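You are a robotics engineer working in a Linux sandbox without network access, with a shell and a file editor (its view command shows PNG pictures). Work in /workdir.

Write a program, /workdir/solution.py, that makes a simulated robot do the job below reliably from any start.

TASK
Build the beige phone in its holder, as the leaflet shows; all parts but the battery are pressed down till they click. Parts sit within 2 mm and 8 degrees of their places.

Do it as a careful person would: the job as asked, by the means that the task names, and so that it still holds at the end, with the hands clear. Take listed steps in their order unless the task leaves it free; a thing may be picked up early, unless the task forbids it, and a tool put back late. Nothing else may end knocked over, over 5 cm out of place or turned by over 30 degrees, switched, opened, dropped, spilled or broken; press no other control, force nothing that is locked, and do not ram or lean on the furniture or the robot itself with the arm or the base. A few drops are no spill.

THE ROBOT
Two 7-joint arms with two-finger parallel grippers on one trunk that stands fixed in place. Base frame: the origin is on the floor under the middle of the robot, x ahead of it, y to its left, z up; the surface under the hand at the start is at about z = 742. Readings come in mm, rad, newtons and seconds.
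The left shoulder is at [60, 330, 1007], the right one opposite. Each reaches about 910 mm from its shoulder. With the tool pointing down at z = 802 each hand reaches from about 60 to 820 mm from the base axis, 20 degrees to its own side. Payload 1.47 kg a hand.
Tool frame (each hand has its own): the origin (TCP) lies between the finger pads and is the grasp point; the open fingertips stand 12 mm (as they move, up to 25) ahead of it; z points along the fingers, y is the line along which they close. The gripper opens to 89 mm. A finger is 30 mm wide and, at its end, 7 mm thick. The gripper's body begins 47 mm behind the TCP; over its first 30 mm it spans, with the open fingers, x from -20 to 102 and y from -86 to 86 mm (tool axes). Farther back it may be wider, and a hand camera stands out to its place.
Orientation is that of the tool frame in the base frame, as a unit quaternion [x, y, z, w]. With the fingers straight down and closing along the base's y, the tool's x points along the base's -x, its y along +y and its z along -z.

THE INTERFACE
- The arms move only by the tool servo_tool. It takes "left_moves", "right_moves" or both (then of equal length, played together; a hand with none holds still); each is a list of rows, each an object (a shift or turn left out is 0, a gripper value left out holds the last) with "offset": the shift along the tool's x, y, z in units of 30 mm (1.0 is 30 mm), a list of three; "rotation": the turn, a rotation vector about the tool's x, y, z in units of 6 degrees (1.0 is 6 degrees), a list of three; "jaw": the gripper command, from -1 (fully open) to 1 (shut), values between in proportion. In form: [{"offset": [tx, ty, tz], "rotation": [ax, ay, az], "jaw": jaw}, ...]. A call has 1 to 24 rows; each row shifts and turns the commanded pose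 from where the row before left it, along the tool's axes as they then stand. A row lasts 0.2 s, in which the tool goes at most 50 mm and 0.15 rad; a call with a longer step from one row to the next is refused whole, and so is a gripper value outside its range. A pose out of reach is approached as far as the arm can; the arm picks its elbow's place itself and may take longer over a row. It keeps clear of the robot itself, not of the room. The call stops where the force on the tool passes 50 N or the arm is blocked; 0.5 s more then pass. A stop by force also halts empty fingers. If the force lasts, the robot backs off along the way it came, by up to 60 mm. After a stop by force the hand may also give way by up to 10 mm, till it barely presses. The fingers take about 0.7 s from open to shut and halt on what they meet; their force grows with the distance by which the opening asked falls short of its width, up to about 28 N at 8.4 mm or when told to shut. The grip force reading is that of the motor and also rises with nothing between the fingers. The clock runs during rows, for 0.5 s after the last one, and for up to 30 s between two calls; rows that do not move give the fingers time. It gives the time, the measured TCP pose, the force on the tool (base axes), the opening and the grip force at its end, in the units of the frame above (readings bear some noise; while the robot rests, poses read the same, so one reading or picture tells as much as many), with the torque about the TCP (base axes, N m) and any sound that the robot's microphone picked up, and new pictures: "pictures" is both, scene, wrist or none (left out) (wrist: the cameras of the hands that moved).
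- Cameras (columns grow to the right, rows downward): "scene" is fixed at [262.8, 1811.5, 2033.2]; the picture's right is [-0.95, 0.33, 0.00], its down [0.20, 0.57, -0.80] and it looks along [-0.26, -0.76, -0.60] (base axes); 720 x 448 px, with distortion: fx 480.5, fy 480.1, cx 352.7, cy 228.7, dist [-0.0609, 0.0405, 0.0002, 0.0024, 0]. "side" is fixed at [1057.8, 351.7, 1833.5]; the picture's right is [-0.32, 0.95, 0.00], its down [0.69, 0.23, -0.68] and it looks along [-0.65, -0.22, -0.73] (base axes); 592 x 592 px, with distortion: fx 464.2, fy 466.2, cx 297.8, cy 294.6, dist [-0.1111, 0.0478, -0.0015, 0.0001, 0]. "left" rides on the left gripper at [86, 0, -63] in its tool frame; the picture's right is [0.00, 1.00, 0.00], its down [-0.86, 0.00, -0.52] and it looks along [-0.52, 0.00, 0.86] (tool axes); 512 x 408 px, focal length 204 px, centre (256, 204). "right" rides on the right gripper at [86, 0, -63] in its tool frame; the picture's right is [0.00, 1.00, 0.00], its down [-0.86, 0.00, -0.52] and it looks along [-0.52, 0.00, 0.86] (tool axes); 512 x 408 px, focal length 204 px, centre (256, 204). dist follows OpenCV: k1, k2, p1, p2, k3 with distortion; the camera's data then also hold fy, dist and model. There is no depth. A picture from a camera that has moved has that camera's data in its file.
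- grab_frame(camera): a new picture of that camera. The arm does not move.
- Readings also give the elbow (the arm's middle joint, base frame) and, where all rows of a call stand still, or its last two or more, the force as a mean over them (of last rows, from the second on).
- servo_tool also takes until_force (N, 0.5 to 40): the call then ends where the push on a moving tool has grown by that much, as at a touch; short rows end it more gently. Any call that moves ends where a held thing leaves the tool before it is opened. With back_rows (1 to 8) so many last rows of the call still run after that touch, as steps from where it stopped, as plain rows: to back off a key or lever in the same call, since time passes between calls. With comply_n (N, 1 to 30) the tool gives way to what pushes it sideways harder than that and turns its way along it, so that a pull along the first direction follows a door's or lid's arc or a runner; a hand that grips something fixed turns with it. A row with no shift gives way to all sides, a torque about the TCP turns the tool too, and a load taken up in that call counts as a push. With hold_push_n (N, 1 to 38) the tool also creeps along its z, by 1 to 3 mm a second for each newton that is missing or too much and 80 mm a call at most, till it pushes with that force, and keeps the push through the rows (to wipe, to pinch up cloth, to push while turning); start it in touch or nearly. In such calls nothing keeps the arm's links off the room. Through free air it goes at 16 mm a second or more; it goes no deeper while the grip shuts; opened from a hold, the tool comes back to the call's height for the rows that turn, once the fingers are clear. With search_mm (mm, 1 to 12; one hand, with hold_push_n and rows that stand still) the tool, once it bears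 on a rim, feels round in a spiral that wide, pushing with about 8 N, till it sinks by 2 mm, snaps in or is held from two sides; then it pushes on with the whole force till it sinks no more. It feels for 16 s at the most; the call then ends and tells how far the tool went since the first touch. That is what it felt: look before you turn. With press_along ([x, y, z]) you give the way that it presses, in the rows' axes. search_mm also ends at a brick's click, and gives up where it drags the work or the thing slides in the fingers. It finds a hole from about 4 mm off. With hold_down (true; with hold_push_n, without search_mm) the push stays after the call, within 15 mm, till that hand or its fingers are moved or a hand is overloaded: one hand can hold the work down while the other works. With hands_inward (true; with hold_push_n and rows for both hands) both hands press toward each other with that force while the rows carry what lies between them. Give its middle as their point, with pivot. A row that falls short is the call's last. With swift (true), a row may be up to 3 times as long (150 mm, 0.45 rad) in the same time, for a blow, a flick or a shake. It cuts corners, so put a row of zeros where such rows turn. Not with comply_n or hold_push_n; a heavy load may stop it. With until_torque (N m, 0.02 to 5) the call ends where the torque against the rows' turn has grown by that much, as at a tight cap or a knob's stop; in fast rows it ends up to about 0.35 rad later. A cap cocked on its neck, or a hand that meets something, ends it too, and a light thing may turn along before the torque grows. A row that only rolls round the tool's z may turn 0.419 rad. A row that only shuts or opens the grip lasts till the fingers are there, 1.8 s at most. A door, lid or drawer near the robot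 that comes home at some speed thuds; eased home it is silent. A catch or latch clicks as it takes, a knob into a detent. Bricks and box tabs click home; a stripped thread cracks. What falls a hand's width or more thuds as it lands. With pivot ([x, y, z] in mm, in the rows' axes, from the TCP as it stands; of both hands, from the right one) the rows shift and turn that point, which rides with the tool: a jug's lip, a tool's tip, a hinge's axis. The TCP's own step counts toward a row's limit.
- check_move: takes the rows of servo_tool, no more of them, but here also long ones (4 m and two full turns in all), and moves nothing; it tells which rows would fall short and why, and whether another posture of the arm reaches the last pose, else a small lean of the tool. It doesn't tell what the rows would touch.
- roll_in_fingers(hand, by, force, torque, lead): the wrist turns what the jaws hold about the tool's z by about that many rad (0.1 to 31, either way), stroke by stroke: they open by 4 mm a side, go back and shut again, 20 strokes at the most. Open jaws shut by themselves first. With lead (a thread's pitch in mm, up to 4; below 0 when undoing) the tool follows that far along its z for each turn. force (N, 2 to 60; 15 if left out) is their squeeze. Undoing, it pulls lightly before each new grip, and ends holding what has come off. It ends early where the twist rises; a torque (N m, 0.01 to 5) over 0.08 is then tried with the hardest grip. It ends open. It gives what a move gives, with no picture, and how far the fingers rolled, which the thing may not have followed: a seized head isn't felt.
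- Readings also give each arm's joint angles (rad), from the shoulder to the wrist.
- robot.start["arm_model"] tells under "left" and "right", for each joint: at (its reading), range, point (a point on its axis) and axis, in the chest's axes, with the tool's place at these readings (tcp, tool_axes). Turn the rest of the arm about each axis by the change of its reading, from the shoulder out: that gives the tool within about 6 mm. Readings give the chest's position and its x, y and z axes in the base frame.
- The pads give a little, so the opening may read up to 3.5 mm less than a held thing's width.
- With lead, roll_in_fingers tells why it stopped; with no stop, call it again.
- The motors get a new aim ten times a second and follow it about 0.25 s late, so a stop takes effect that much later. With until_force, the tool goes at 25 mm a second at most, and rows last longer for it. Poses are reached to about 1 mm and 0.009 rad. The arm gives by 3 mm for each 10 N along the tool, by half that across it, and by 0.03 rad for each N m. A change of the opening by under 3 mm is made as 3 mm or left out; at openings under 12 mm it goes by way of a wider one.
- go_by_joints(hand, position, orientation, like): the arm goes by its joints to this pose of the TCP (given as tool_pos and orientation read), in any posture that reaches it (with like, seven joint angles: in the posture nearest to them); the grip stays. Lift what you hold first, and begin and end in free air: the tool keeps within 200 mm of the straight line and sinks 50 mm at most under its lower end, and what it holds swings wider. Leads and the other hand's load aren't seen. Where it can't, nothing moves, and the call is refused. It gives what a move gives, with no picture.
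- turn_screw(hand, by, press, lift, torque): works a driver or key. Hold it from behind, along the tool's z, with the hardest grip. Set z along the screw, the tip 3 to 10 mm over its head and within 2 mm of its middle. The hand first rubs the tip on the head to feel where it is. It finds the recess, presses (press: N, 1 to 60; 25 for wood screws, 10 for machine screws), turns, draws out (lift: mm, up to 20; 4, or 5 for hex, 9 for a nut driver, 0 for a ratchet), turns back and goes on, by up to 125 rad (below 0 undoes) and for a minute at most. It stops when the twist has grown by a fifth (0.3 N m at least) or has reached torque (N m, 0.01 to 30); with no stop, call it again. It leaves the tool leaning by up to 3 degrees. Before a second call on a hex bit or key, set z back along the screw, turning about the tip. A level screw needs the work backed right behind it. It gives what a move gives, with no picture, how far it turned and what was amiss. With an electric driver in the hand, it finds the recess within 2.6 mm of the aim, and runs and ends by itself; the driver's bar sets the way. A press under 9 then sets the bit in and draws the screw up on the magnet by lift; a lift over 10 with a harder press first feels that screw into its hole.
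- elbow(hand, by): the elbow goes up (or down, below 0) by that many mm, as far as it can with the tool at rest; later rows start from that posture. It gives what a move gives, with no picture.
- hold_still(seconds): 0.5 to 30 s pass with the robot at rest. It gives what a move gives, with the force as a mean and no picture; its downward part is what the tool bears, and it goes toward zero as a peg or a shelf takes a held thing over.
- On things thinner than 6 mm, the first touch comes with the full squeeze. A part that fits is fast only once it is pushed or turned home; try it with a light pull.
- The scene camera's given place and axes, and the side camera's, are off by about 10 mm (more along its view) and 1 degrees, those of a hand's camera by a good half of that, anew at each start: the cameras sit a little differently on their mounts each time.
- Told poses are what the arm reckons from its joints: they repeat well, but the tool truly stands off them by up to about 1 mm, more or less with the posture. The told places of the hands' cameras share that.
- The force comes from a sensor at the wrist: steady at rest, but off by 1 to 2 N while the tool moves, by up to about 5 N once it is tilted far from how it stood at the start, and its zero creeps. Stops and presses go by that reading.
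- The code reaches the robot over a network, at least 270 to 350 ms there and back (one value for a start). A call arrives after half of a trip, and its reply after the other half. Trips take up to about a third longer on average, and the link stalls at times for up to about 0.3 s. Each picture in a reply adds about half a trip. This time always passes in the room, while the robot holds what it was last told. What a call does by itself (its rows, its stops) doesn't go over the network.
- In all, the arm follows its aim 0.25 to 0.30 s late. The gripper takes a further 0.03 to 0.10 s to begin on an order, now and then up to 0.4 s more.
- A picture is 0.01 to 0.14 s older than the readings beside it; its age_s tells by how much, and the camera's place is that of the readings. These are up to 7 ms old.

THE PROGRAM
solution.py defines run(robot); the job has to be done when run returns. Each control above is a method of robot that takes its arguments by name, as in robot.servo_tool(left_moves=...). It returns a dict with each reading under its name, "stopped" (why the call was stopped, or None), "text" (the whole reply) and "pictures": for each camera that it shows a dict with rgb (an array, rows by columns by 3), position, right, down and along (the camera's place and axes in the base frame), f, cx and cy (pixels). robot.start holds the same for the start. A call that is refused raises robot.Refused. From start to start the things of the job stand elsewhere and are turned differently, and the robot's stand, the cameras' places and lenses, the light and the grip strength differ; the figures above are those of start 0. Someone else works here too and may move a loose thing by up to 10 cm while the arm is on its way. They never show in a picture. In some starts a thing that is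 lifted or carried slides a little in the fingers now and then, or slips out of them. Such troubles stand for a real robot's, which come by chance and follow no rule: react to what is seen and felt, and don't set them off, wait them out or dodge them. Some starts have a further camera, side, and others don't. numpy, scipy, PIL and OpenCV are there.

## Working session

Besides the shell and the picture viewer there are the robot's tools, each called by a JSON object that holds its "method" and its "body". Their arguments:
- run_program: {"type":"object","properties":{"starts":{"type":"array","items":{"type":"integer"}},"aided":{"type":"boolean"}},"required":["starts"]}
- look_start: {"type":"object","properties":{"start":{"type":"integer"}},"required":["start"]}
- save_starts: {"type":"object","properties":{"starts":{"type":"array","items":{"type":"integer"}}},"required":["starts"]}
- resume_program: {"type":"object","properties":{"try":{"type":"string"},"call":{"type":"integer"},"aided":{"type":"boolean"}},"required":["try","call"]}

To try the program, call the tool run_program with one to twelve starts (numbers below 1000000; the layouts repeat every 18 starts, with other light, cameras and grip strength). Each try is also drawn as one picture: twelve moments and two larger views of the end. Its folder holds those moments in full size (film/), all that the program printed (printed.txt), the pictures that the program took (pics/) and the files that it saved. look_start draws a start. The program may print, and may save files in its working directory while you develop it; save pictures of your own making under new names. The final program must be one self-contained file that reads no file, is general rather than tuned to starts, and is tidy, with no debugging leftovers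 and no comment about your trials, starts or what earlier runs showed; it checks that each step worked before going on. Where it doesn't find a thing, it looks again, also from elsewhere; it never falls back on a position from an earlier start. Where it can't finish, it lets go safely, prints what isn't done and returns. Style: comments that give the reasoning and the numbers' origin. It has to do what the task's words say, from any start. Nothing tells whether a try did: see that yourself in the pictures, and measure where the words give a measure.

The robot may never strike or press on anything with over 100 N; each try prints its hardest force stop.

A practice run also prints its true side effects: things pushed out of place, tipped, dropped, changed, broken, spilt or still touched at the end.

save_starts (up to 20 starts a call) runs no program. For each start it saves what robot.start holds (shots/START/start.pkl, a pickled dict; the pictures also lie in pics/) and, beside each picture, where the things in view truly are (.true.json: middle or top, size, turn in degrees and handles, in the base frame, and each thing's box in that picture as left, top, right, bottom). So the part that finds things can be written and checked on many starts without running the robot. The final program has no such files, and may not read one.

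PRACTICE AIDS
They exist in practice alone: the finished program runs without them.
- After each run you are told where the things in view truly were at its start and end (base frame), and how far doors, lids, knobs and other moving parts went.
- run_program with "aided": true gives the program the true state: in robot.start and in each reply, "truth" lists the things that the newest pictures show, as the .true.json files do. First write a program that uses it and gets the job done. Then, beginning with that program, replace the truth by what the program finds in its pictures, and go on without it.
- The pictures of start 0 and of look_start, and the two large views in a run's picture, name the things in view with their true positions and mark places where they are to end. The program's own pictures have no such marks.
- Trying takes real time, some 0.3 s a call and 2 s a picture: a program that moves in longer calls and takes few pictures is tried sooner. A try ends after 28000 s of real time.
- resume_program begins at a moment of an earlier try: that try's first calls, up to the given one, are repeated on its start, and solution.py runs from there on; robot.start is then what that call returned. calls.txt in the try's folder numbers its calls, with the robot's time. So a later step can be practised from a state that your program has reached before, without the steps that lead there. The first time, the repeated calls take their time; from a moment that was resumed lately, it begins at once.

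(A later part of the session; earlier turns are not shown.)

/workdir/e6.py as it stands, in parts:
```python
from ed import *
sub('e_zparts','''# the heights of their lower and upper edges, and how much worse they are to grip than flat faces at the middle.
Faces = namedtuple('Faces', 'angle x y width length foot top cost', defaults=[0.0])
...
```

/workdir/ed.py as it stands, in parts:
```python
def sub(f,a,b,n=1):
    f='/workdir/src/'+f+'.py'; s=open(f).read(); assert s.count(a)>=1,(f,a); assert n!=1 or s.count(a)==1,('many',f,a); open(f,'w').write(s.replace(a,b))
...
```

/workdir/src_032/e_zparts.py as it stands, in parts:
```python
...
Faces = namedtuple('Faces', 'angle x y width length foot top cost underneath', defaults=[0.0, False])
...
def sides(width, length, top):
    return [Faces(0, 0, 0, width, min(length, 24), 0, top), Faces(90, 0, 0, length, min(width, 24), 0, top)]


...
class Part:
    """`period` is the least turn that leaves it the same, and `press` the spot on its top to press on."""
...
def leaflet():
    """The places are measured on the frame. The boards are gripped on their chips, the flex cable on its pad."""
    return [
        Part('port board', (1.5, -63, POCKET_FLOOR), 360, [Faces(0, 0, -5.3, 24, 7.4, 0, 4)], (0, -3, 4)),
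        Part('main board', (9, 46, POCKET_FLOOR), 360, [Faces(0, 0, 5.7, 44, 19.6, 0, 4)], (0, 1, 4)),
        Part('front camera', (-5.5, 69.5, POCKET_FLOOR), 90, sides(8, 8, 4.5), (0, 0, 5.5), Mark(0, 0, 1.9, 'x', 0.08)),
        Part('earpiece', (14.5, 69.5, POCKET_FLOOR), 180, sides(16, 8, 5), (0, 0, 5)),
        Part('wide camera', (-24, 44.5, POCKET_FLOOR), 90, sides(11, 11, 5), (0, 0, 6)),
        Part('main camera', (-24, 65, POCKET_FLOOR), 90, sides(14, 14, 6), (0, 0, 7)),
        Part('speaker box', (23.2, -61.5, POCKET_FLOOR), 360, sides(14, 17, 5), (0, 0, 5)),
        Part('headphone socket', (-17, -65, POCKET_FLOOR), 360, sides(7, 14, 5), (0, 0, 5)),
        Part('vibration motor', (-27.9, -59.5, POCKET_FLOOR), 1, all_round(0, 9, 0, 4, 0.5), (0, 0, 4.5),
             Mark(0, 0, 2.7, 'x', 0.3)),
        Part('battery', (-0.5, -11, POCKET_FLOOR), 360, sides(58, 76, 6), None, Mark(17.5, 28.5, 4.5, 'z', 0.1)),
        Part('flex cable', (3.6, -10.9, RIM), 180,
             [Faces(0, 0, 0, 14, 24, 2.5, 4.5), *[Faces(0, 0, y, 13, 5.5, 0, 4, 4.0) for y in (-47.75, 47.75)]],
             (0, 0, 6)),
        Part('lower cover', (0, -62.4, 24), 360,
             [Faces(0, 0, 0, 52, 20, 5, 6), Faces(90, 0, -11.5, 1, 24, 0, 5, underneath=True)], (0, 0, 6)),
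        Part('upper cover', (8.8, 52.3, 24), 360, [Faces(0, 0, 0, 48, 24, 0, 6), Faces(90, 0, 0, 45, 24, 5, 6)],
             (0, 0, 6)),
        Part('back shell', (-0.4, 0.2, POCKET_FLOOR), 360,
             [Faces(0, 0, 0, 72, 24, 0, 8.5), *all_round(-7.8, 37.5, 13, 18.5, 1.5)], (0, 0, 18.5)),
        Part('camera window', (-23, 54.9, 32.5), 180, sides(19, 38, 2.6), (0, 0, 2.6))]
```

```bash
cd /workdir && sed -n 1,290p src/h_job.py
```

```text
# ---------------------------------------------------------------------------------------------
# The job
# ---------------------------------------------------------------------------------------------
# Twist of the hand, camera ahead of and beside the phone's middle, and lean: the turns show where the camera sits.
CALIBRATION_VIEWS = [(-120, 45, 40, 0), (-50, 10, -30, 25), (0, 45, 50, 0), (0, 45, -50, 0), (60, 10, 30, 25),
                     (120, 45, -40, 0)]
# Seen from 130 mm, a pixel spans 0.6 mm; at these steps the views overlap by about half.
SURVEY_ROWS, SURVEY_COLUMNS = (-140, -55, 30, 115, 170), (-210, -70, 70, 200)
SURVEY_TRUST = 0.7      # what fits best on the whole bench needs less proof
CHANGE_TRUST = 1.1      # and what has newly turned up on it, hardly any
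MOST_STEPS, MOST_MISSES = 20, 8  # for one part; the worst lie takes six steps if all goes well
MOST_PRESS = 33.0       # N; push fits take up to 30, and the robot stops itself at 50
SIDE_STIFFNESS = 2.7    # N for each mm that the arm gives way across the tool


class Job:
    def __init__(self, robot):
        self.robot = robot
        self.arms = [Arm(robot, side) for side in ('left', 'right')]
        self.parts = leaflet()
        self.unparked, self.busy = set(self.arms), None  # only one arm works at a time
        self.favourite = self.arms[0]  # an arm's errors cancel if it looks, takes and places all by itself
        self.clicks_due = 0  # the clicks of the parts that are fitted
        self.rooms, self.first_shots = {}, []

    # ----- the bench as it is known

    def things(self, *left_out):
        return [(part.prisms, part.pose) for part in self.parts if part.pose is not None and part not in left_out]

    def loose_parts(self):
        return [part for part in self.parts if not part.fitted]

    def room(self, *left_out, leaflet=MAT_BOUNDS[3]):
        """The room among the things; unless told otherwise, the leaflet is taken to stand right behind the mat."""
        things = self.things(*left_out)
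        key = (leaflet, *(place.tobytes() for _, place in things))
        if key not in self.rooms:
            self.rooms = {**dict(list(self.rooms.items())[-2:]), key: Room(things, leaflet)}
        return self.rooms[key]

    def room_at(self, part):
        """The room round a part where it lies; the leaflet cannot stand there."""
        return self.room(part, leaflet=max(MAT_BOUNDS[3], carry(part.pose, part.rough.hull)[:, 1].max() + 12))

    def extra_clicks(self):
        """Above 0 once the part in work has clicked in, and below 0 if a fitted one has popped out."""
        return sum(arm.clicks for arm in self.arms) - self.clicks_due

    def switching(self, arm):
        return 0.0 if arm is self.favourite else 1.0

    # ----- moving

    def park(self, arm):
        side = np.sign(arm.shoulder_in_base[1])
        goal = inverse(arm.origin) @ pose(tool_turn(10 * side), arm.shoulder_in_base + (290, 90 * side, 0))
        arm.follow(self.room().way(arm, goal, FULL_OPENING), FAST, FULL_OPENING)
        self.unparked.discard(arm)
        log('park', arm.side, distance(arm.tool, goal), arm.joints.round())  #D

    def get_ready(self, arm):
        """Brings the arm into its best posture, high over the near side of the bench."""
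        heading, span = bearing(-arm.shoulder), np.linalg.norm(arm.shoulder[:2])
        if arm.tool[2, 3] < 120:  # going by the joints, the hand may sink by 50 mm
            arm.follow([shifted(arm.tool, (120 - arm.tool[2, 3]) * UP)], STEADY)
        arm.unwind(pose(tool_turn(heading), 140 * UP - max(span - 470, 0) * towards(heading)))
        self.check_load(arm)

    def travel(self, arm, goal, opening=None):
        """Takes the hand over the things on the bench to a pose in free air."""
        for other in self.unparked - {arm}:
            self.park(other)
        if arm is not self.busy:
            self.unparked.add(arm)
            self.busy = arm
            self.get_ready(arm)
        room = self.room(*(arm.load or ())[:1])
        for _ in range(3):
            arm.raise_elbow()
            way = room.way(arm, goal, arm.opening if opening is None else opening)
            arm.follow(way, STEADY if arm.load else FAST, opening)
            self.check_load(arm)
            if not arm.is_at(way[-1], 3):  # a joint is at its end; with the elbow back up it may not be
                log('SHORT', arm.side, arm.tool[:3, 3] - way[-1][:3, 3], angle_between(arm.tool, goal), arm.joints)  #D
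                arm.raise_elbow()
            if arm.is_at(way[-1], 10):
                if not arm.is_at(goal, 1.5):
                    arm.follow([way[-1], goal], STEADY)
                self.check_load(arm)
                if arm.is_at(goal, 3):
                    return
            log('MISS', arm.side, arm.tool[:3, 3] - goal[:3, 3], angle_between(arm.tool, goal), arm.joints, arm.twist(goal), arm.spare_reach(goal), tool_angles(goal))  #D
            self.get_ready(arm)
        arm.unreached.append(goal)
        raise Trouble(f'the {arm.side} arm does not reach its goal')

    def check_load(self, arm):
        if arm.load and (arm.emptied or arm.opening < arm.load[2] - 3):
            part, held, _ = arm.load
            part.pose, part.trust, arm.load = arm.tool @ held, 0.0, None
            part.pose[2, 3] = BARE_BENCH.at(part.pose[:3, 3])
            raise Trouble(f'the {part.name} slipped out of the fingers')

    # ----- finding the phone

    def find_phone(self):
        """Sets the arms' origins roughly, from the first pictures or else from further ones."""
        shots = [Shot(arm, self.robot.start['pictures'][arm.side]) for arm in self.arms]
        for x in (420, 560, 300, None):
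            mat = find_mat(shots)
            if mat is not None:
                score, frame, _ = max((match_frame(shot, mat, 130, range(-180, 180, 4), [1.0]) for shot in shots[-2:]),
                                      key=lambda match: match[0])
                log('phone', score, frame[:3, 3], bearing(frame[:3, 0]))  #D
                if score > 0.4:
                    for arm in self.arms:
                        arm.origin = arm.origin @ frame
                    return
            for arm in self.arms if x else ():
                goal = pose(tool_turn(0, 20), (x, 170 * np.sign(arm.shoulder[1]), 260))
                arm.follow(arm.sweep_to(goal), FAST)
                shots.append(arm.look())
        raise Trouble('the phone is not in sight')

    def calibrate(self, arm):
        """The camera's told place is several mm off. Views of the frame from all round, and a touch, correct that."""
        for _ in range(3):
            shots = []
            for twist, ahead, aside, lean in CALIBRATION_VIEWS:
                heading = bearing(-arm.shoulder) + twist * np.sign(arm.shoulder_in_base[1])
                camera = ahead * towards(heading) + aside * towards(heading + 90) + 135 * UP
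                tool, cost = self.room().view_like(arm, camera, heading, lean)
                if np.isfinite(cost):
                    self.travel(arm, tool, FULL_OPENING)
                shots.append(arm.look())
            before = arm.origin, arm.mount
            # A camera that is 15 mm off along its view shows the frame up to 12 % larger or smaller.
            matches = [match_frame(shot, (0, 0), 30, np.arange(-6, 7, 1.5), np.arange(0.88, 1.13, 0.04))
                       for shot in shots]
            share = fit_frame(arm, shots, matches)
            log('share', share, [round(float(m[0]), 2) for m in matches])  #D
            if share > 0.5:
                self.feel_height(arm)
                fit_frame(arm, shots)
                arm.white = white_balance(shots)
                return
            arm.origin, arm.mount = before
        raise Trouble(f'the {arm.side} camera does not make out the frame')

    def feel_height(self, arm):
        """Touches the floor of the battery's pocket."""
        tool, cost = self.room().press_pose(arm, np.array([0, -11, RIM + 0.5]), 20)
        if np.isfinite(cost):
            floor = shifted(tool, (POCKET_FLOOR - RIM - 0.5) * UP)
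            self.travel(arm, shifted(floor, 14 * UP), 0)
            arm.lower(shifted(floor, -10 * UP))
            arm.feel()
            tips = carry_all(np.array([arm.tool, floor]), finger_points(0, 0))[..., 2].min(1)
            arm.rise(15)
            log('touch', arm.side, tips[0] - tips[1], tool_angles(tool))  #D
            arm.origin = shifted(arm.origin, (tips[0] - tips[1]) * UP)

    # ----- finding parts

    def view_from(self, arm, tool):
        self.travel(arm, tool, FULL_OPENING)
        log_tag('survey')  #D
        return View(arm.look())

    def look_from(self, cameras):
        """Views from as near as the arms come to these places, each given with the hand's heading and lean."""
        stops = []
        for camera, heading, lean in cameras:
            camera, options = np.array(camera, float), []
            for arm in self.arms:
                tool, cost = self.room().view_like(arm, camera, heading, lean)
                options.append((cost + np.linalg.norm(camera - arm.shoulder) / 300, tool, arm))
            cost, tool, arm = min(options, key=lambda option: option[0])
            if np.isfinite(cost):
                stops.append((arm, tool))
        return [self.view_from(*stop) for stop in sorted(stops, key=lambda stop: stop[0] is not self.busy)]

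    def survey(self):
        """Looks over the whole mat. Later surveys repeat the first one's views, and mark what has changed in them."""
        views = []
        for shot in sorted(self.first_shots, key=lambda each: each.arm is not self.busy):
            if np.isfinite(self.room().view_cost(shot.tool[None], 4)):
                views.append(self.view_from(shot.arm, shot.tool))
                views[-1].compare(shot)
        if not views:
            views = self.look_from(((x, y, 130), 90, 10)
                                   for i, x in enumerate(SURVEY_COLUMNS) for y in SURVEY_ROWS[::(-1) ** i])
            self.first_shots = [view.shot for view in views]
        return views

    def find_parts(self, views):
        """Finds all loose parts in these views. A faint one may stand out only once the others are known."""
        for part in self.loose_parts():
            part.pose, part.trust = None, SURVEY_TRUST
        for _ in range(2):
            self.find_missing(views)

    def find_missing(self, views):
        """Finds the parts whose places are not known, the plainest first."""
        # Until a part is looked for, it is taken to score more than any does.
        waiting = {part: Find(None, 14.0) for part in self.parts if part.pose is None}
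        while waiting:
            part = max(waiting, key=lambda each: waiting[each].score * each.area)
            find = waiting.pop(part)
            if find.pose is None:
                for find in Search(part, views, self.things()).candidates():
                    if find.score > SURE_SCORE / 2:
                        waiting[part] = find
                        break
                else: log('missed', part.name)  #D
                continue
            part.pose = find.pose
            log_found('survey', part, *find, self.arms[0])  #D
            for other, rival in waiting.items():  # what was found at the same spot has to be looked for again
                overlap = (part.size.max() + other.size.max()) / 2 + 5
                if rival.pose is not None and distance(find.pose, rival.pose) < overlap:
                    waiting[other] = rival._replace(pose=None)

    def look_closely(self, part):
        """Looks at where the part should be, from two sides. Returns whether it is there, and corrects its pose."""
        for _ in range(2):
            shots, room = [], self.room()
            for _ in range(2):
                tool, cost, arm = min(((*room.close_view(arm, part, shots), arm) for arm in self.arms),
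                                      key=lambda option: option[1] + 4 * self.switching(option[2]))
                if not np.isfinite(cost):
                    return False
                self.travel(arm, tool, FULL_OPENING)
                log_tag(part.name)  #D
                shots.append(arm.look())
            search = Search(part, [View(shot) for shot in shots], self.things(part))
            middle = carry(part.pose, part.middle)[:2]
            expected = search.near(part.pose)
            other = search.within(*np.clip([middle - 25, middle + 25], *ChangeSearch.AREA))
            # The battery's label is as grey as the frame, so on it any score above 0 means that it is there.
            trust = SURE_SCORE if part.press is None and distance(part.pose, part.seat) < 25 else part.trust
            find = search.right_way_round(other if other.score > expected.score + trust / 2 else expected)
            log_found('close', part, *find, arm, f'exp {expected.score:.1f} other {other.score:.1f} mark {getattr(search, "debug", "")}')  #D
            if max(other.score, expected.score + trust) < SURE_SCORE:
                return False
            moved, part.pose = distance(find.pose, part.pose), find.pose
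            if moved < 12:
                break
        return True

    def wider_looks(self, part):
        """Ways to seek a lost part, the cheapest first: the kind of search, its views, and the trust in a find."""
        if part.pose is not None:
            x, y = np.clip(part.pose[:2, 3], (-160, -100), (160, 80))
            yield Search, self.look_from(((x + aside, y + ahead, 140), 90, 10) for aside in (-60, 60)
                                         for ahead in np.sign(aside) * np.array([-50, 30, 100])), 0.0
        views = self.survey()
        self.find_parts(views)  # any of the others may have been moved as well
        yield ChangeSearch, views, CHANGE_TRUST
        yield Search, views, SURVEY_TRUST
        if part.small:  # dark parts on the holder's plate show only aslant
            yield Search, self.look_from(((x, y, 85), 90 * np.sign(y), -15)
                                         for x in (-60, 60) for y in (-130, -30, 30, 130)), SURVEY_TRUST

    def locate(self, part):
        if part.pose is not None and self.look_closely(part):
            return
        for search, views, trust in self.wider_looks(part):
            tried = []
            for find in search(part, views, self.things(part)).candidates():
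                if len(tried) < 5 and all(distance(find.pose, other) > 20 for other in tried):
                    log_found('sought ' + search.__name__, part, *find, self.arms[0])  #D
                    tried.append(find.pose)
                    in_vain = sum(distance(find.pose, move.start) < 15 for move in part.failed_moves)
                    part.pose, part.trust = find.pose, trust - SURE_SCORE / 3 * in_vain
                    if self.look_closely(part):
                        return
            part.pose = None
        raise Trouble(f'the {part.name} is not to be found')

    # ----- handling parts

    def plan(self, part, clear_of=None):
        """The best move of the part: to its place, or else to where it can be gripped anew, or is clear of another."""
        room, near = self.room(part), self.room_at(part)
        upper, patience = part.upper_side(part.pose), 3 * part.detours  # so that it does not go round in circles

        def options(*askews):
            ways = [Grips(part, faces, near, askew) for faces in part.grips for askew in askews
```

```bash
cd /workdir && sed -n 290,540p src/h_job.py
```

```text
            ways = [Grips(part, faces, near, askew) for faces in part.grips for askew in askews
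                    if upper[2] < 0 or not faces.underneath]
            return [(grips, arm) for grips in ways for arm in self.arms]

        def best(moves, extra=0.0):
            """After misses chance has a say, so that it does not try the same again and again."""
            move = min(moves, key=lambda one: one.cost + 0.6 * self.switching(one.arm) + part.misses * RANDOM.random())
            return move._replace(cost=move.cost + extra)

        square, move = options(0), NO_MOVE
        if tilt_of(part.pose) < 18 + patience and not clear_of:
            move = best((move_to_place(*option, room) for option in square), part.misses)
        if move.cost > 4 + patience:
            spots = Spots(part, self.arms, room, self.things(part), clear_of)
            by_a_side = part.small and upper[2] < 0  # a quarter turn at a time
            better = np.rint(towards(np.arange(0, 360, 90))) if by_a_side else [UP]
            detour = best((move_to_mat(*option, spots, side) for option in square for side in better),
                          part.misses + (3 + patience if upper[2] > 0 else 0))
            log('direct', move.cost, 'detour', detour.cost)  #D
            move = best([move, detour])
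            if move.cost > 10 + patience:
                spots.away_from = clear_of or part
                others = [shove(part, arm, spots, near) for arm in self.arms]
                awkward = options(-25, 25) + (square if upper[2] < 1 else [])
                others += [move_to_mat(*option, spots, upper) for option in awkward]
                log('others', [round(float(each.cost), 1) for each in others])  #D
                move = best([move, best(others, 9 + patience)])
        return move

    def carry_out(self, part, move):
        self.favourite = move.arm
        log_move(part, move)  #D
        if move.width:
            self.pick_up(part, move)
            self.put_down(move)
        else:
            self.push(part, move)
        part.detours, part.presses = part.detours + (not move.to_place), 0

    def make_room(self, part):
        """Moves away a loose part that crowds this one. Returns whether it did."""
        gaps = {other: part.gap_to(other) for other in self.loose_parts()
                if other is not part and other.pose is not None}
        for other in sorted(gaps, key=gaps.get):
            if gaps[other] < 18 and self.look_closely(other):
                move = self.plan(other, clear_of=part)
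                if move.arm:
                    self.carry_out(other, move)
                    other.detours = 0
                    return True
        return False

    def reach_down(self, part, move):
        """Brings the fingers down beside the part. Returns by how much they miss their aim, in the tool's axes."""
        arm, tool = move.arm, move.start @ move.grip
        above = shifted(tool, (part.size.min() + 8) * UP)
        self.travel(arm, above, move.opening)
        arm.settle(above)
        if arm.lower(tool) > 2 + part.misses / 2:  # if it keeps touching that low, it is the mat that it touches
            arm.rise(15)
            raise Trouble(f'the fingers met something over the {part.name}')
        arm.settle(tool)
        return (inverse(tool) @ arm.tool)[:3, 3]

    def push(self, part, move):
        arm = move.arm
        self.reach_down(part, move)
        start = arm.tool
        arm.follow([move.goal @ move.grip], SLOW, until_force=2 * TOUCH)
        way = (arm.tool - start)[:3, 3] * (1, 1, 0)
        part.pose, part.trust = shifted(part.pose, way * max(1 - 4 / (np.linalg.norm(way) + 0.1), 0)), 0.0
        arm.follow([shifted(start, 0.9 * way), shifted(start, 0.9 * way + 20 * UP)], SLOW)

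    def pick_up(self, part, move):
        arm = move.arm
        miss = self.reach_down(part, move)
        arm.open_to(move.width - SQUEEZE)
        log('  grip', part.name, 'miss', miss, 'width', arm.opening, '/', move.width)  #D
        if not move.width - 2.5 < arm.opening < move.width + 2.5 + angle_between(part.pose, move.start) / 6:
            part.failed_moves.append(move)
            arm.open_to(move.opening)
            arm.rise(15)
            raise Trouble(f'the fingers did not close on the {part.name} as they should')
        arm.load = (part, shifted(inverse(move.grip), -miss * (1, 0, 1)), arm.opening)
        # A part that lies partly under the frame, or under another part, is drawn out before it is lifted.
        points = carry(part.pose, part.fine.points)
        covered = points[self.room_at(part).tight.at(points) > points[:, 2].max() + 1]
        if len(covered) and points[:, 2].min() < RIM - 5:
            out = towards(bearing(points.mean(0) - covered.mean(0)))
            log('  draw out', out, np.ptp(covered @ out))  #D
            arm.follow([shifted(arm.tool, out * (np.ptp(covered @ out) + 3) + UP)], SLOW, until_force=2 * TOUCH)
        arm.rise(12)
        self.check_load(arm)

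    def put_down(self, move):
        arm = move.arm
        part, held, width = arm.load
        aim, depth = move.goal @ inverse(held), 4.0
        if move.to_place:
            # Fingers that bear on a fitted part may prise it out of its clips. They stop 1.3 mm above it,
            # which is more than heights err, and the part drops the rest of the way.
            fingers = carry(aim, finger_points(width, width + RELEASE_ROOM))
            under = self.room(part).easy.at(fingers)
            depth = np.min((fingers[:, 2] - under - 1.3)[under > RIM + 0.5], initial=depth)
            depth = max(depth, (move.goal - part.rest)[2, 3] - MOST_DROP - 1.3)
        self.travel(arm, shifted(aim, 10 * UP))
        arm.settle(shifted(aim, 10 * UP))
        arm.lower(shifted(aim, -depth * UP))
        for _ in range(2 * move.to_place):  # near the end of its reach the arm strays on the way down
            stray = (arm.tool @ held - move.goal)[:3, 3] * (1, 1, 0)
            if np.linalg.norm(stray) > 1.2:
                log('  stray', stray)  #D
                arm.rise(5)
                aim = shifted(aim, -0.7 * stray)
                arm.settle(shifted(aim, (arm.tool - aim)[2, 3] * UP))
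                arm.lower(shifted(aim, -depth * UP))
        self.check_load(arm)
        log('  touch', 'off', (arm.tool @ held)[:3, 3] - part.rest[:3, 3], 'spare', arm.tool[2, 3] - aim[2, 3] + depth, 'depth', depth)  #D
        log_hand(self, 'down', arm, part, arm.tool @ held)  #D
        self.let_go(arm, RELEASE_ROOM if move.to_place else GRIP_ROOM)
        part.trust = SURE_SCORE * move.to_place

    def let_go(self, arm, room):
        part, held, width = arm.load
        part.pose, part.trust, arm.load = part.laid_flat(arm.tool @ held), 0.0, None
        arm.open_to(width + room)
        arm.rise(15)

    def empty_hands(self):
        """Sets down, where it is, whatever a hand still holds."""
        for arm in self.arms:
            if arm.load:
                arm.lower(shifted(arm.tool, -arm.tool[2, 3] * UP))
                self.let_go(arm, RELEASE_ROOM)

    def press_home(self, part):
        """Presses with the shut fingertips, harder step by step, till it clicks or any push fit would have."""
        room, spot, radius = self.room(part), carry(part.seat, part.press), part.size[:2].min() / 2
        tool, cost, arm = min(((*room.press_pose(arm, spot, radius, 3 * part.presses), arm) for arm in self.arms),
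                              key=lambda option: option[1] + 1.5 * self.switching(option[2]))
        part.presses += 1
        if not np.isfinite(cost):
            return
        # One that is seen further off than the pictures err lies on its pocket's rim; a light touch slides it in.
        offset = (part.pose - part.seat)[:3, 3] * (1, 1, 0)
        offset *= np.linalg.norm(offset) > 1.4
        log('  press', part.name, arm.side, 'cost', cost, tool_angles(tool), carry(inverse(tool), spot), f'NUDGE {-offset}' if offset.any() else '')  #D
        self.travel(arm, shifted(tool, offset + 10 * UP), 0)
        arm.settle(shifted(tool, offset + 10 * UP))
        idle, clicks = arm.feel(), arm.clicks
        arm.lower(shifted(tool, offset - 3 * UP))
        force, pushed = arm.feel() - idle, np.zeros(3)
        log('     ', arm.tool[:3, 3] - tool[:3, 3], force)  #D
        # The arm is a spring of about 1.2 N/mm. A tool that sinks 4 mm past the seat has missed the part.
        while arm.clicks == clicks and force[2] < MOST_PRESS and arm.tool[2, 3] > tool[2, 3] - 4 and pushed[2] > -45:
            if offset.any() and force[2] > 1.5:
                force, offset = arm.feel(-1.2 * offset) - idle, 0 * offset  # a fifth more, as the arm gives
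                log('      slid', arm.tool[:3, 3] - tool[:3, 3], force)  #D
            # It gives way aslant under the push, and the side force that comes of that would jam the part.
            shift = force * (1, 1, 0) / SIDE_STIFFNESS - 2.2 * UP
            force, pushed = arm.feel(shift) - idle, pushed + shift
            log('     ', arm.tool[:3, 3] - tool[:3, 3], force)  #D
        arm.feel(-pushed)
        arm.rise(12)

    def mend(self, part):
        """Finds the fitted part that has popped out: those next to the part in work are pressed till one clicks."""
        suspects = [other for other in self.parts if other.fitted and other.press]
        for other in sorted(suspects, key=lambda each: part.gap_to(each, (part.seat, each.seat)))[:6]:
            spot = carry(other.seat, other.press)
            if self.extra_clicks() >= 0 or self.room(other, part).tight.at(spot) > spot[2]:
                continue
            log('MEND', other.name)  #D
            if self.room(other).easy.at(spot) > spot[2] and self.look_closely(part):
                move = self.plan(part, clear_of=other)
                if move.arm:
                    self.carry_out(part, move)
            other.trust, other.presses = SURE_SCORE, 0
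            if not (self.look_closely(other) and other.lies_in_place()):
                other.fitted = False
                break
            self.press_home(other)
            other.pose = other.seat
        self.clicks_due += min(self.extra_clicks(), 0)

    def work_on(self, part):
        """Takes a fresh look at the part, and then the one step that brings it nearer to being fitted."""
        if part.pose is not None and not part.steps:
            self.favourite = self.plan(part).arm or self.favourite
        part.steps += 1
        log_state(self, part)  #D
        self.locate(part)
        if part.lies_in_place() and part.presses < 2:  # after two presses in vain it is put in anew
            if part.press:
                self.press_home(part)
            if self.extra_clicks() >= bool(part.press):
                part.pose, part.fitted = part.seat, True
                self.clicks_due += self.extra_clicks()
                log_hand(self, 'FITTED', self.busy, part, part.pose)  #D
            return
        move = self.plan(part)
        if move.cost > 12 + 3 * part.detours and self.make_room(part):
            return
        if move.arm is None:
            raise Trouble(f'there is no way to grip the {part.name}')
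        self.carry_out(part, move)

    def build(self):
        """Fits the parts in the leaflet's order; none is put in before all earlier ones are."""
        while self.loose_parts():
            part = self.loose_parts()[0]
            if part.steps >= MOST_STEPS:
                raise Trouble(f'the {part.name} does not go in')
            try:
                if self.extra_clicks() < 0:
                    self.mend(part)
                else:
                    self.work_on(part)
            except Trouble:
                log('TROUBLE', sys.exc_info()[1])  #D
                self.empty_hands()
                part.trust = 0.0
                part.misses += 1 if part.pose is not None else 3
                if part.misses > MOST_MISSES:
                    raise

    def do(self):
        self.find_phone()
        for arm in self.arms:
            self.calibrate(arm)
        self.find_parts(self.survey())
        self.build()

    def stand_back(self):
        self.empty_hands()
        for arm in list(self.unparked):
            self.park(arm)


def run(robot):
    job = Job(robot)
    log_job(job)  #D
    try:
        job.do()
    except (Trouble, robot.Refused) as trouble:
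        print(f'Stopped because {trouble}. Not fitted:', ', '.join(part.name for part in job.loose_parts()))
    finally:
        job.stand_back()
```

```bash
cd /workdir && cp -r src src_035 && cat ed.py && cat fake.py | head -80 && grep -h -A3 "MOVE camera window\|move camera window" runs/035_*/out.txt | head -60
```

```text
def sub(f,a,b,n=1):
    f='/workdir/src/'+f+'.py'; s=open(f).read(); assert s.count(a)>=1,(f,a); assert n!=1 or s.count(a)==1,('many',f,a); open(f,'w').write(s.replace(a,b))
def between(f,a,b,new):
    """replaces from the start of a up to the start of b (or the end if b is None)"""
    f='/workdir/src/'+f+'.py'; s=open(f).read(); assert s.count(a)==1,(f,a,s.count(a)); i=s.index(a); j=len(s) if b is None else s.index(b,i+1); open(f,'w').write(s[:i]+new+s[j:])
"""Offline check of the planner: parts at the poses found in run 009, no pictures."""
import pickle,sys,time,glob
exec(compile(open('/workdir/solution.py').read(),'solution.py','exec'))
cv2.setNumThreads(1)
class R:
    class Refused(Exception): pass
def bare(s):
    R.start=pickle.load(open(f'shots/{s}/start.pkl','rb')); job=Job(R); log_job(job)
    ph=pickle.load(open('v/phones.pkl','rb'))[s]
    for a in job.arms: a.origin=shifted(ph,-25*UP)
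    return job
def setup(s):
    job=bare(s)
    cl={**{n:(P,) for n,P in pickle.load(open(f'v/known{s}.pkl','rb')).items()},**pickle.load(open(f'v/close{s}.pkl','rb'))}
    for p in job.parts: p.pose=cl[p.name][0]
    if s==4: p=job.parts[2]; p.pose=pose(turn('z',-46),(-48.5,-147.2,0))
    if s==7: job.parts[2].pose=pose(turn('z',12),(38.9,39.5,8))
    return job
def drop(job,p,P):
    """crude rest pose: lowest centre over small tilts"""
    H=Heights(job.things(p),BARE_BENCH); c=carry(P,p.middle); pts=p.fine.hull
    def seat(Rs):
        Q=poses_of(Rs,c-Rs@p.middle); return shifted(Q,-H.gaps(Q,pts)[:,None]*UP)
    best=seat(np.array([P[:3,:3],p.laid_flat(P)[:3,:3]])); best=best[(best[:,:3,:3]@p.middle+best[:,:3,3])[:,2].argmin()]
    for st in np.geomspace(.12,.01,14):
        Q=np.r_[best[None],seat(Rotation.from_rotvec(RANDOM.normal(size=(24,3))*st*(1,1,0)).as_matrix()@best[:3,:3])]
        h=(Q[:,:3,:3]@p.middle+Q[:,:3,3])[:,2]; h[0]-=.01; best=Q[h.argmin()]
    return best
def play(job,quiet=False):
    out=[]
    def do(p,m):
        if not quiet: log_move(p,m)
        if not m.to_place:
            G=m.goal
            if m.width is None and not p.small and tilt_of(G)>60: G=pose(turn('z',bearing(G[:3,1])-90),G[:3,3])
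            p.pose=drop(job,p,p.laid_flat(G) if m.width else G); p.detours+=1
        hist.append(('P' if m.to_place else 'M' if m.width else 'S')+f'{m.cost:.0f}'+('' if p is part else f'({p.name})'))
    job.look_closely=lambda p:True; job.carry_out=do
    for part in job.parts:
        p=part; t0=time.time(); hist=[]; P0=p.pose
        for k in range(9):
            m=job.plan(p)
            if m.cost>12+3*p.detours and job.make_room(p): continue
            if m.arm is None: hist.append('NONE'); break
            do(p,m)
            if m.to_place: break
        else: hist.append('LOOP')
        if len(hist)>1 or not m.to_place or m.cost>5: out.append(f"{p.name} {P0[:3,3].round()} y{bearing(P0[:3,0]):.0f} t{tilt_of(P0):.0f}: {' '.join(hist)} [{time.time()-t0:.0f}s]")
        p.pose,p.fitted=p.seat,True
    return out
def at_state(run,name,k=0):
    """The job as it was at the k-th step for this part."""
    st=[s for s in pickle.load(open(f'runs/{run}/states.pkl','rb')) if [n for n,v in s['parts'].items() if not v[1]][0]==name][k]
    R.start=pickle.load(open(f'shots/{int(run.split("start")[1])%18}/start.pkl','rb')); job=Job(R); log_job(job)
    for a in job.arms: a.origin,a.mount,a.white=st['arms'][a.side]
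    for p in job.parts: p.pose,p.fitted,p.trust,p.detours=st['parts'][p.name]
    return job,[p for p in job.parts if p.name==name][0]
if __name__=='__main__':
  log0=log; log=lambda *a:None
  for s in map(int,sys.argv[1:]):
    print('---',s,*play(setup(s),True),sep='\n  ',flush=True)
  1260 #607 MOVE camera window left cost 4.84 w 38 pick [-180.   43.   -1.] put [180.   0.  -0.] tw 100 78 tip [-7.5  0.  -1.2] goal [  10.  -185.     1.2] 0
  1274 #612   grip camera window miss [ 0.3  0.3 -0.2] width 37.6 / 38
  1283 #617   touch off [  32.4 -239.9  -32.5] spare 4.27 depth 4.0
  1283 #617   down camera window 
--
  1298 #625 MOVE camera window left cost 0.95 w 19 pick [90. -3. -0.] put [90. -3. -0.] tw -10 -9 tip [-0.  -7.6  0.2] goal [-23.   54.9  34. ] 0
  1311 #631   grip camera window miss [ 0.1  0.  -0.6] width 13.2 / 19
  1315 #633 TROUBLE the fingers did not close on the camera window as they should
  1315 #633 STATE camera window
--
  1327 #639 MOVE camera window left cost 2.03 w 38 pick [180.   3.  -0.] put [180.   3.  -0.] tw 80 81 tip [-7.6  0.   0.2] goal [-23.   54.9  34. ] 0
  1342 #647   grip camera window miss [ 0.4 -0.4  0.1] width 37.6 / 38
  1353 #653   touch off [-0.3  0.2  0.8] spare 0.75 depth -0.05
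  1353 #653   down camera window 
--
  1352 #678 MOVE camera window left cost 0.46 w 19 pick [87.  3. -0.] put [90.  3. -0.] tw -41 -26 tip [-0.  -0.1 -0.2] goal [-23.   54.9  34. ] 0
  1367 #685   grip camera window miss [0.2 0.2 0.3] width 18.9 / 19
  1374 #689   touch off [ 0.2 -0.1  1.2] spare 0.65 depth -0.56
  1374 #689   down camera window 
--
  1439 #714 MOVE camera window left cost 1.42 w 38 pick [173.  12.  -0.] put [180.  12.  -0.] tw 51 73 tip [ 6.2 -0.   1.1] goal [-23.   54.9  34. ] 0
  1453 #722   grip camera window miss [ 0.9 -0.  -0. ] width 37.5 / 38
  1463 #728   touch off [0.  0.  1.6] spare 0.41 depth -1.16
  1463 #728   down camera window 
--
  1359 #663 MOVE camera window left cost 0.0 w 38 pick [175.   0.  -0.] put [180.   0.  -0.] tw 64 76 tip [-0.  -0.  -1.7] goal [-23.   54.9  34. ] 0
  1370 #669   grip camera window miss [ 0.5 -0.4 -0.2] width 37.7 / 38
  1381 #675   touch off [0.2 0.1 1.6] spare 0.74 depth -0.82
  1381 #675   down camera window 
--
  1354 #650 MOVE camera window left cost 4.4 w 38 pick [167.  25.   0.] put [180.   0.  -0.] tw 65 66 tip [-7.5  0.  -1.2] goal [  55.  -155.     1.2] 0
  1366 #656   grip camera window miss [ 0.1 -0.2 -0.5] width 37.4 / 38
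  1375 #661   touch off [  77.1 -210.2  -32.5] spare 4.26 depth 4.0
  1375 #661   down camera window 
--
  1384 #667 MOVE camera window left cost 0.54 w 38 pick [-180.   -1.    0.] put [180.  -3.  -0.] tw 66 67 tip [-0.1 -0.  -0.2] goal [-23.   54.9  34. ] 0
  1392 #671   grip camera window miss [ 0.2  0.6 -0. ] width 38.1 / 38
  1403 #677   touch off [-0.3 -0.3  1. ] spare 0.77 depth -0.28
  1403 #677   down camera window 
--
  1286 #631 MOVE camera window left cost 0.0 w 38 pick [-12.   0.  -0.] put [-0.  0. -0.] tw -64 -63 tip [ 0.   0.  -1.7] goal [-23.   54.9  34. ] 0
  1295 #635   grip camera window miss [ 0.5 -0.1 -0.1] width 37.8 / 38
  1305 #641   touch off [ 0.6 -0.1  1.3] spare 0.36 depth -0.94
  1305 #641   down camera window 
--
  1417 #700 MOVE camera window left cost 0.47 w 38 pick [-5.  3.  2.] put [-0.  6. -0.] tw -68 -65 tip [-1.6  0.  -0. ] goal [-23.   54.9  34. ] 0
  1431 #707   grip camera window miss [-0.   0.6  0.1] width 37.8 / 38
  1437 #711   touch off [ 0.4 -0.   1.1] spare 0.12 depth -1.01
  1437 #711   down camera window 
--
  1342 #656 MOVE camera window left cost 4.37 w 38 pick [-159.   25.   -0.] put [180.   0.  -0.] tw 89 58 tip [-9.   0.  -1.2] goal [ -80.  -110.     1.2] 0
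  1352 #660   grip camera window miss [-0.   0.  -0.1] width 38.0 / 38
  1355 #662 elbow left [ 60.  44. -45. 107.   7.  38.  84.] [ 43.  36. -26. 107. -16.  39. 100.]
  1363 #667   touch off [ -56.9 -164.5  -32.4] spare 4.36 depth 4.0
--
  1378 #675 MOVE camera window left cost 1.93 w 19 pick [91.  6. -0.] put [90.  6. -0.] tw -32 -21 tip [0.  3.  1.1] goal [-23.   54.9  34. ] 0
  1391 #680   grip camera window miss [ 0.  -0.1 -0.1] width 18.7 / 19
  1399 #684   touch off [0.1 0.6 0.4] spare 0.78 depth 0.39
  1399 #684   down camera window 
--
```

```bash
cd /workdir && cat src/b_arm.py && cat mk.sh && ls
```

```text
# ---------------------------------------------------------------------------------------------
# One arm
# ---------------------------------------------------------------------------------------------
TABLE_HEIGHT = 742.0             # the task's figure; calibration refines it
WRIST_BEHIND_TCP = 247.0         # from the arm model: the sixth joint lies this far behind the TCP,
WRIST_OFFSET = 76.0              # and this far off the tool's axis
UPPER_ARM, FOREARM = 297.0, 351.0
STRETCH = 636.0                  # 12 mm short of the straight arm, where the elbow would lock
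MOST_TWIST = 145.0               # the seventh joint goes to 175; the elbow's place may add the rest
ROWS_PER_CALL = 24
ROW_SHIFT, ROW_TURN = 30.0, 6.0  # the rows' units
TURN_STEP = 7.5                  # a row may turn by 8.6 degrees
FAST, STEADY, SLOW = 40.0, 20.0, 5.0  # mm a row: empty, with a part, and close to things
TOUCH = 4.0                      # N; the force reads up to 2 N off while the tool moves


class Trouble(Exception):
    """A step did not go as it should."""


class Arm:
    """Moves one hand and keeps its latest readings."""

    def __init__(self, robot, side):
        self.robot, self.side = robot, side
        model = robot.start['arm_model'][side]
        chest = pose(np.array(robot.start['chest axes']).T, robot.start['chest position'])
        self.shoulder_in_base = carry(chest, model['point'][0])
        self.shoulder_sense = np.sign(model['axis'][0][2])  # the two arms mirror each other
        self.wrist_sense = -np.sign(np.dot(model['axis'][6], model['tool_axes'][2]))
        self.clicks = 0   # how many more parts were heard to snap in than to pop out
        self.load = None  # while it holds a part: the part, its pose in the tool, and the fingers' opening
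        self.unreached = []  # poses that it was sent to in vain
        self.note(robot.start)
        self.told_mount = inverse(self.tool_in_base) @ told_camera(robot.start['pictures'][side])
        # Calibration finds these three for each arm, so that each arm's errors cancel in its own work.
        self.origin = pose(position=TABLE_HEIGHT * UP)  # the phone's axes in the base frame
        self.mount = self.told_mount                    # the camera's pose in the tool
        self.white = np.ones(3, np.float32)             # the factors that take out the camera's colour cast

    @property
    def tool(self):
        return inverse(self.origin) @ self.tool_in_base

    @property
    def shoulder(self):
        return carry(inverse(self.origin), self.shoulder_in_base)

    def note(self, reply):
        side = self.side
        self.tool_in_base = pose(Rotation.from_quat(reply[side + '_orientation']).as_matrix(),
                                 reply[side + '_tool_pos'])
        self.opening = reply[side + '_gripper_width']
        self.joints = np.degrees(reply[side + '_joint angles'])
        self.emptied = 'left the tool' in str(reply.get('stopped'))
        heard = str(reply.get('heard'))
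        self.clicks += heard.count('snap') - heard.count('pop')
        log_reply(self, reply)  #D
        return reply

    def servo(self, rows, **options):
        return self.note(self.robot.servo_tool(**{self.side + '_moves': rows}, **options))

    def look(self):
        """A picture at rest; pictures lag the readings, so the arm stands still first."""
        picture = self.servo([{}], pictures='wrist')['pictures'][self.side]
        shot = Shot(self, picture)
        log_shot(shot, picture)  #D
        return shot

    def feel(self, shift=(0, 0, 0)):
        """Shifts the tool a little and returns the mean force on it once it stands."""
        row = {'offset': (np.dot(shift, self.tool[:3, :3]) / ROW_SHIFT).tolist()}
        reply = self.servo([row, {}, {}, {}])
        return np.dot(reply.get(self.side + '_mean force', reply[self.side + '_force']), self.origin[:3, :3])

    def open_to(self, opening):
        self.servo([{'jaw': jaw_for(opening)}])

    def flanges(self, tools):
        """The sixth joint's foot on the tool's axis, from the shoulder."""
        return tools[..., :3, 3] - WRIST_BEHIND_TCP * tools[..., :3, 2] - self.shoulder

    def spare_reach(self, tools):
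        """By how much the arm could stretch further at these poses."""
        flange, axis = self.flanges(tools), tools[..., :3, 2]
        along = (flange * axis).sum(-1)
        return STRETCH - np.hypot(np.linalg.norm(flange - along[..., None] * axis, axis=-1) - WRIST_OFFSET, along)

    def twist(self, tools):
        """Roughly the seventh joint's angle: 0 with the camera's side away from the shoulder."""
        return wrap(bearing(tools[..., :3, 0]) - bearing(self.flanges(tools)))

    def strain(self, tools):
        """How awkward these poses are: 0 for easy ones, infinite for those that it cannot take."""
        flange, spare, twist = self.flanges(tools), self.spare_reach(tools), np.abs(self.twist(tools))
        span = np.maximum(STRETCH - spare, 100)
        # With the elbow up, the forearm's axis dips by this angle; it is set 13 degrees to the forearm's line.
        dip = (np.arccos(np.minimum((span ** 2 + FOREARM ** 2 - UPPER_ARM ** 2) / (2 * span * FOREARM), 1))
               - np.arctan2(flange[..., 2], span) + np.radians(13))
        # The wrist flips over where the tool leans out as far as the forearm does.
        outward, axis = towards(bearing(flange)), tools[..., :3, 2]
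        bend = -(axis * outward).sum(-1) * np.sin(dip) - axis[..., 2] * np.cos(dip)
        cost = ((np.maximum(twist - 100, 0) / 30) ** 2 + (np.maximum(0.25 - bend, 0) / 0.15) ** 2
                + (np.maximum(260 - span, 0) / 40) ** 2 + np.maximum(15 - spare, 0) / 30)
        for goal in self.unreached:  # the axes' products add up to 2.8 at a turn of 26 degrees
            cost = cost + 4 * ((distance(tools, goal) < 40) & ((tools * goal)[..., :3, :3].sum((-2, -1)) > 2.8))
        return np.where((spare >= 0) & (twist <= MOST_TWIST), cost, np.inf)

    def rows_through(self, goals, step):
        rows, here = [], self.tool
        for goal in goals:
            move = inverse(here) @ goal
            spin = Rotation.from_matrix(move[:3, :3]).as_rotvec(degrees=True)
            count = max(1, int(np.ceil(max(distance(here, goal) / step, np.linalg.norm(spin) / TURN_STEP))))
            for i in range(count):
                shift = Rotation.from_rotvec(-spin * i / count, degrees=True).apply(move[:3, 3]) / count
                rows.append({'offset': (shift / ROW_SHIFT).tolist(), 'rotation': (spin / count / ROW_TURN).tolist()})
            here = goal
        return rows

    def follow(self, goals, step, opening=None, **options):
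        """Goes through these poses along straight lines. Returns whether something stopped it."""
        rows = self.rows_through(goals, step)
        if opening is not None:
            rows[0]['jaw'] = jaw_for(opening)
        return any(self.servo(rows[first:first + ROWS_PER_CALL], **options)['stopped']
                   for first in range(0, len(rows), ROWS_PER_CALL))

    def is_at(self, goal, within):
        return distance(self.tool, goal) < within and angle_between(self.tool, goal) < within

    def settle(self, goal):
        """Takes out what is left after a move; poses are reached to about 1 mm."""
        for _ in range(2):
            if not self.is_at(goal, 0.7):
                self.follow([goal], SLOW)

    def lower(self, goal):
        """Goes to the goal unless it touches something first. Returns how far above the goal it ended."""
        self.follow([goal], SLOW / 2, until_force=TOUCH)
        return self.tool[2, 3] - goal[2, 3]

    def rise(self, height):
        self.follow([shifted(self.tool, height * UP)], SLOW)

    def sweep_to(self, goal):
        """Poses along the straight line to the goal that turn the way round that the wrist can."""
        here = self.tool
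        start = tool_angles(here)
        change = wrap(tool_angles(goal) - start)
        wrist = self.wrist_sense * self.joints[6]
        twist = wrist + wrap(self.twist(here) - wrist)
        change[0] = self.twist(goal) - twist + wrap(bearing(self.flanges(goal)) - bearing(self.flanges(here)))
        count = int(np.ceil(max(distance(here, goal) / (FAST - 1), np.abs(change).sum() / (TURN_STEP - 0.1), 1)))
        shares = np.linspace(0, 1, count + 1)[:, None]
        angles = start + shares * change
        # A hand that turns while it leans far passes through the forearm's line, where the wrist flips over.
        turned = 2 * np.abs(angles[:, :1] - angles[[0, -1], 0])
        angles[:, 1] = np.minimum(angles[:, 1], np.maximum((angles[[0, -1], 1] - turned).max(1), 20))
        return poses_of(tool_turn(*angles.T), here[:3, 3] + shares * (goal - here)[:3, 3])

    def raise_elbow(self):
        """The elbow drifts aside as the hand turns, which uses up the range of the first and the last joint."""
        if abs(self.joints[2]) > 40 and self.joints[1] > 0:
            before = self.joints  #D
            try:
                self.note(self.robot.elbow(hand=self.side, by=150))
            except self.robot.Refused:
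                pass  # it is as high as it goes
            log('elbow', self.side, before.round(), self.joints.round())  #D

    def unwind(self, goal):
        """Goes by the joints to this pose, with the elbow up and the wrist straight, if there is a way."""
        goal = self.origin @ goal
        like = [self.shoulder_sense * bearing(goal[:3, 3] - self.shoulder_in_base), 20, 0, 110, 0, 55, 0]
        try:
            self.note(self.robot.go_by_joints(hand=self.side, position=goal[:3, 3].tolist(),
                                              orientation=Rotation.from_matrix(goal[:3, :3]).as_quat().tolist(),
                                              like=np.radians(like).tolist()))
        except self.robot.Refused:
            log('refused')  #D
            pass  # the straight moves that follow may still get there
        log('unwind', self.side, self.joints.round())  #D


def jaw_for(opening):
    return float(np.clip(1 - 2 * opening / FULL_OPENING, -1, 1))


#!/bin/bash
# mk.sh FILES: development build. mk.sh with no files: final build without the #D lines.
cd /workdir
if [ $# -eq 0 ]; then cat src/[a-y]_*.py | grep -v '#D$' > solution.py; else cat src/[a-y]_*.py "$@" > solution.py; fi
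python3 -m py_compile solution.py && wc -l solution.py
__pycache__
d9.py
data.py
data2.py
dev.py
dl.py
e1.py
e2.py
e3.py
e4.py
e5.py
e6.py
ed.py
exp1.py
exp2.py
exp3.py
exp4.py
exp5.py
exp_bias.py
exp_common.py
exp_drag.py
exp_flip.py
exp_inj.py
exp_key.py
exp_pop.py
exp_survey.py
explib.py
fake.py
final_033.py
lg.sh
mk.sh
old
ov.sh
pics
resume.txt
rnd.py
runs
seg.sh
sheet.py
shots
show_truth.py
solution.py
src
src_024
src_029
src_030
src_032
src_035
start0
t1.py
t10.py
t11.py
t12.py
t13.py
t14.py
t15.py
t16.py
t17.py
t18.py
t19.py
t2.py
t20.py
t21.py
t22.py
t23.py
t24.py
t25.py
t26.py
t27.py
t28.py
t3.py
t30.py
t31.py
t32.py
t33.py
t34.py
t35.py
t36.py
t37.py
t4.py
t40.py
t41.py
t42.py
t43.py
t44.py
t45.py
t46.py
t47.py
t5.py
t50.py
t51.py
t52.py
t53.py
t54.py
t6.py
t60.py
t61.py
t7.py
t70.py
t71.py
t72.py
t73.py
t74.py
t75.py
t76.py
t77.py
t8.py
t80.py
t81.py
t82.py
t83.py
t84.py
t85.py
t86.py
t87.py
t9.py
unused.py
v
verify.py
```

```bash
cd /workdir && export OMP_NUM_THREADS=1 OPENBLAS_NUM_THREADS=1 && python3 - <<'E'
from ed import *
sub('e_zparts',"""        Part('camera window', (-23, 54.9, 32.5), 180, sides(19, 38, 2.6), (0, 0, 2.6))]""",
"""        Part('camera window', (-23, 54.9, 32.5), 180,
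             [Faces(90, 0, 0, 38, 19, 0, 2.6), Faces(0, 0, 0, 19, 24, 0, 2.6, 1.5)], (0, 0, 2.6))]""")
sub('e_zparts','''    """The places are measured on the frame. The boards are gripped on their chips, the flex cable on its pad."""''',
'''    """The places are measured on the frame.

    The boards are gripped on their chips, the flex cable on its pad, and the thin window best by its ends."""''')
E
./mk.sh dev.py && for s in 0 2 4 7; do (python3 fake.py $s > /tmp/f$s.txt 2>&1 &) ; done; sleep 100; cat /tmp/f0.txt /tmp/f2.txt /tmp/f4.txt /tmp/f7.txt; nproc
```

```text
2234 solution.py
---
  0
  camera window [ -22. -155.    6.] y180 t44: M5 P1 [1s]
---
  2
  lower cover [-233.   83.   -2.] y-167 t12: M18 P1 [1s]
---
  4
  main board [219.   9.   4.] y34 t10: P10 [1s]
  front camera [ -48. -147.    0.] y-46 t0: P8 [1s]
---
  7
  front camera [39. 40.  8.] y12 t0: P8 [1s]
  lower cover [ -96. -141.    2.] y-169 t0: M4 P1 [1s]
  back shell [-229.  108.   -0.] y175 t0: M7 P0 [2s]
  camera window [  43. -154.    4.] y-13 t25: M4 P1 [0s]
1
```

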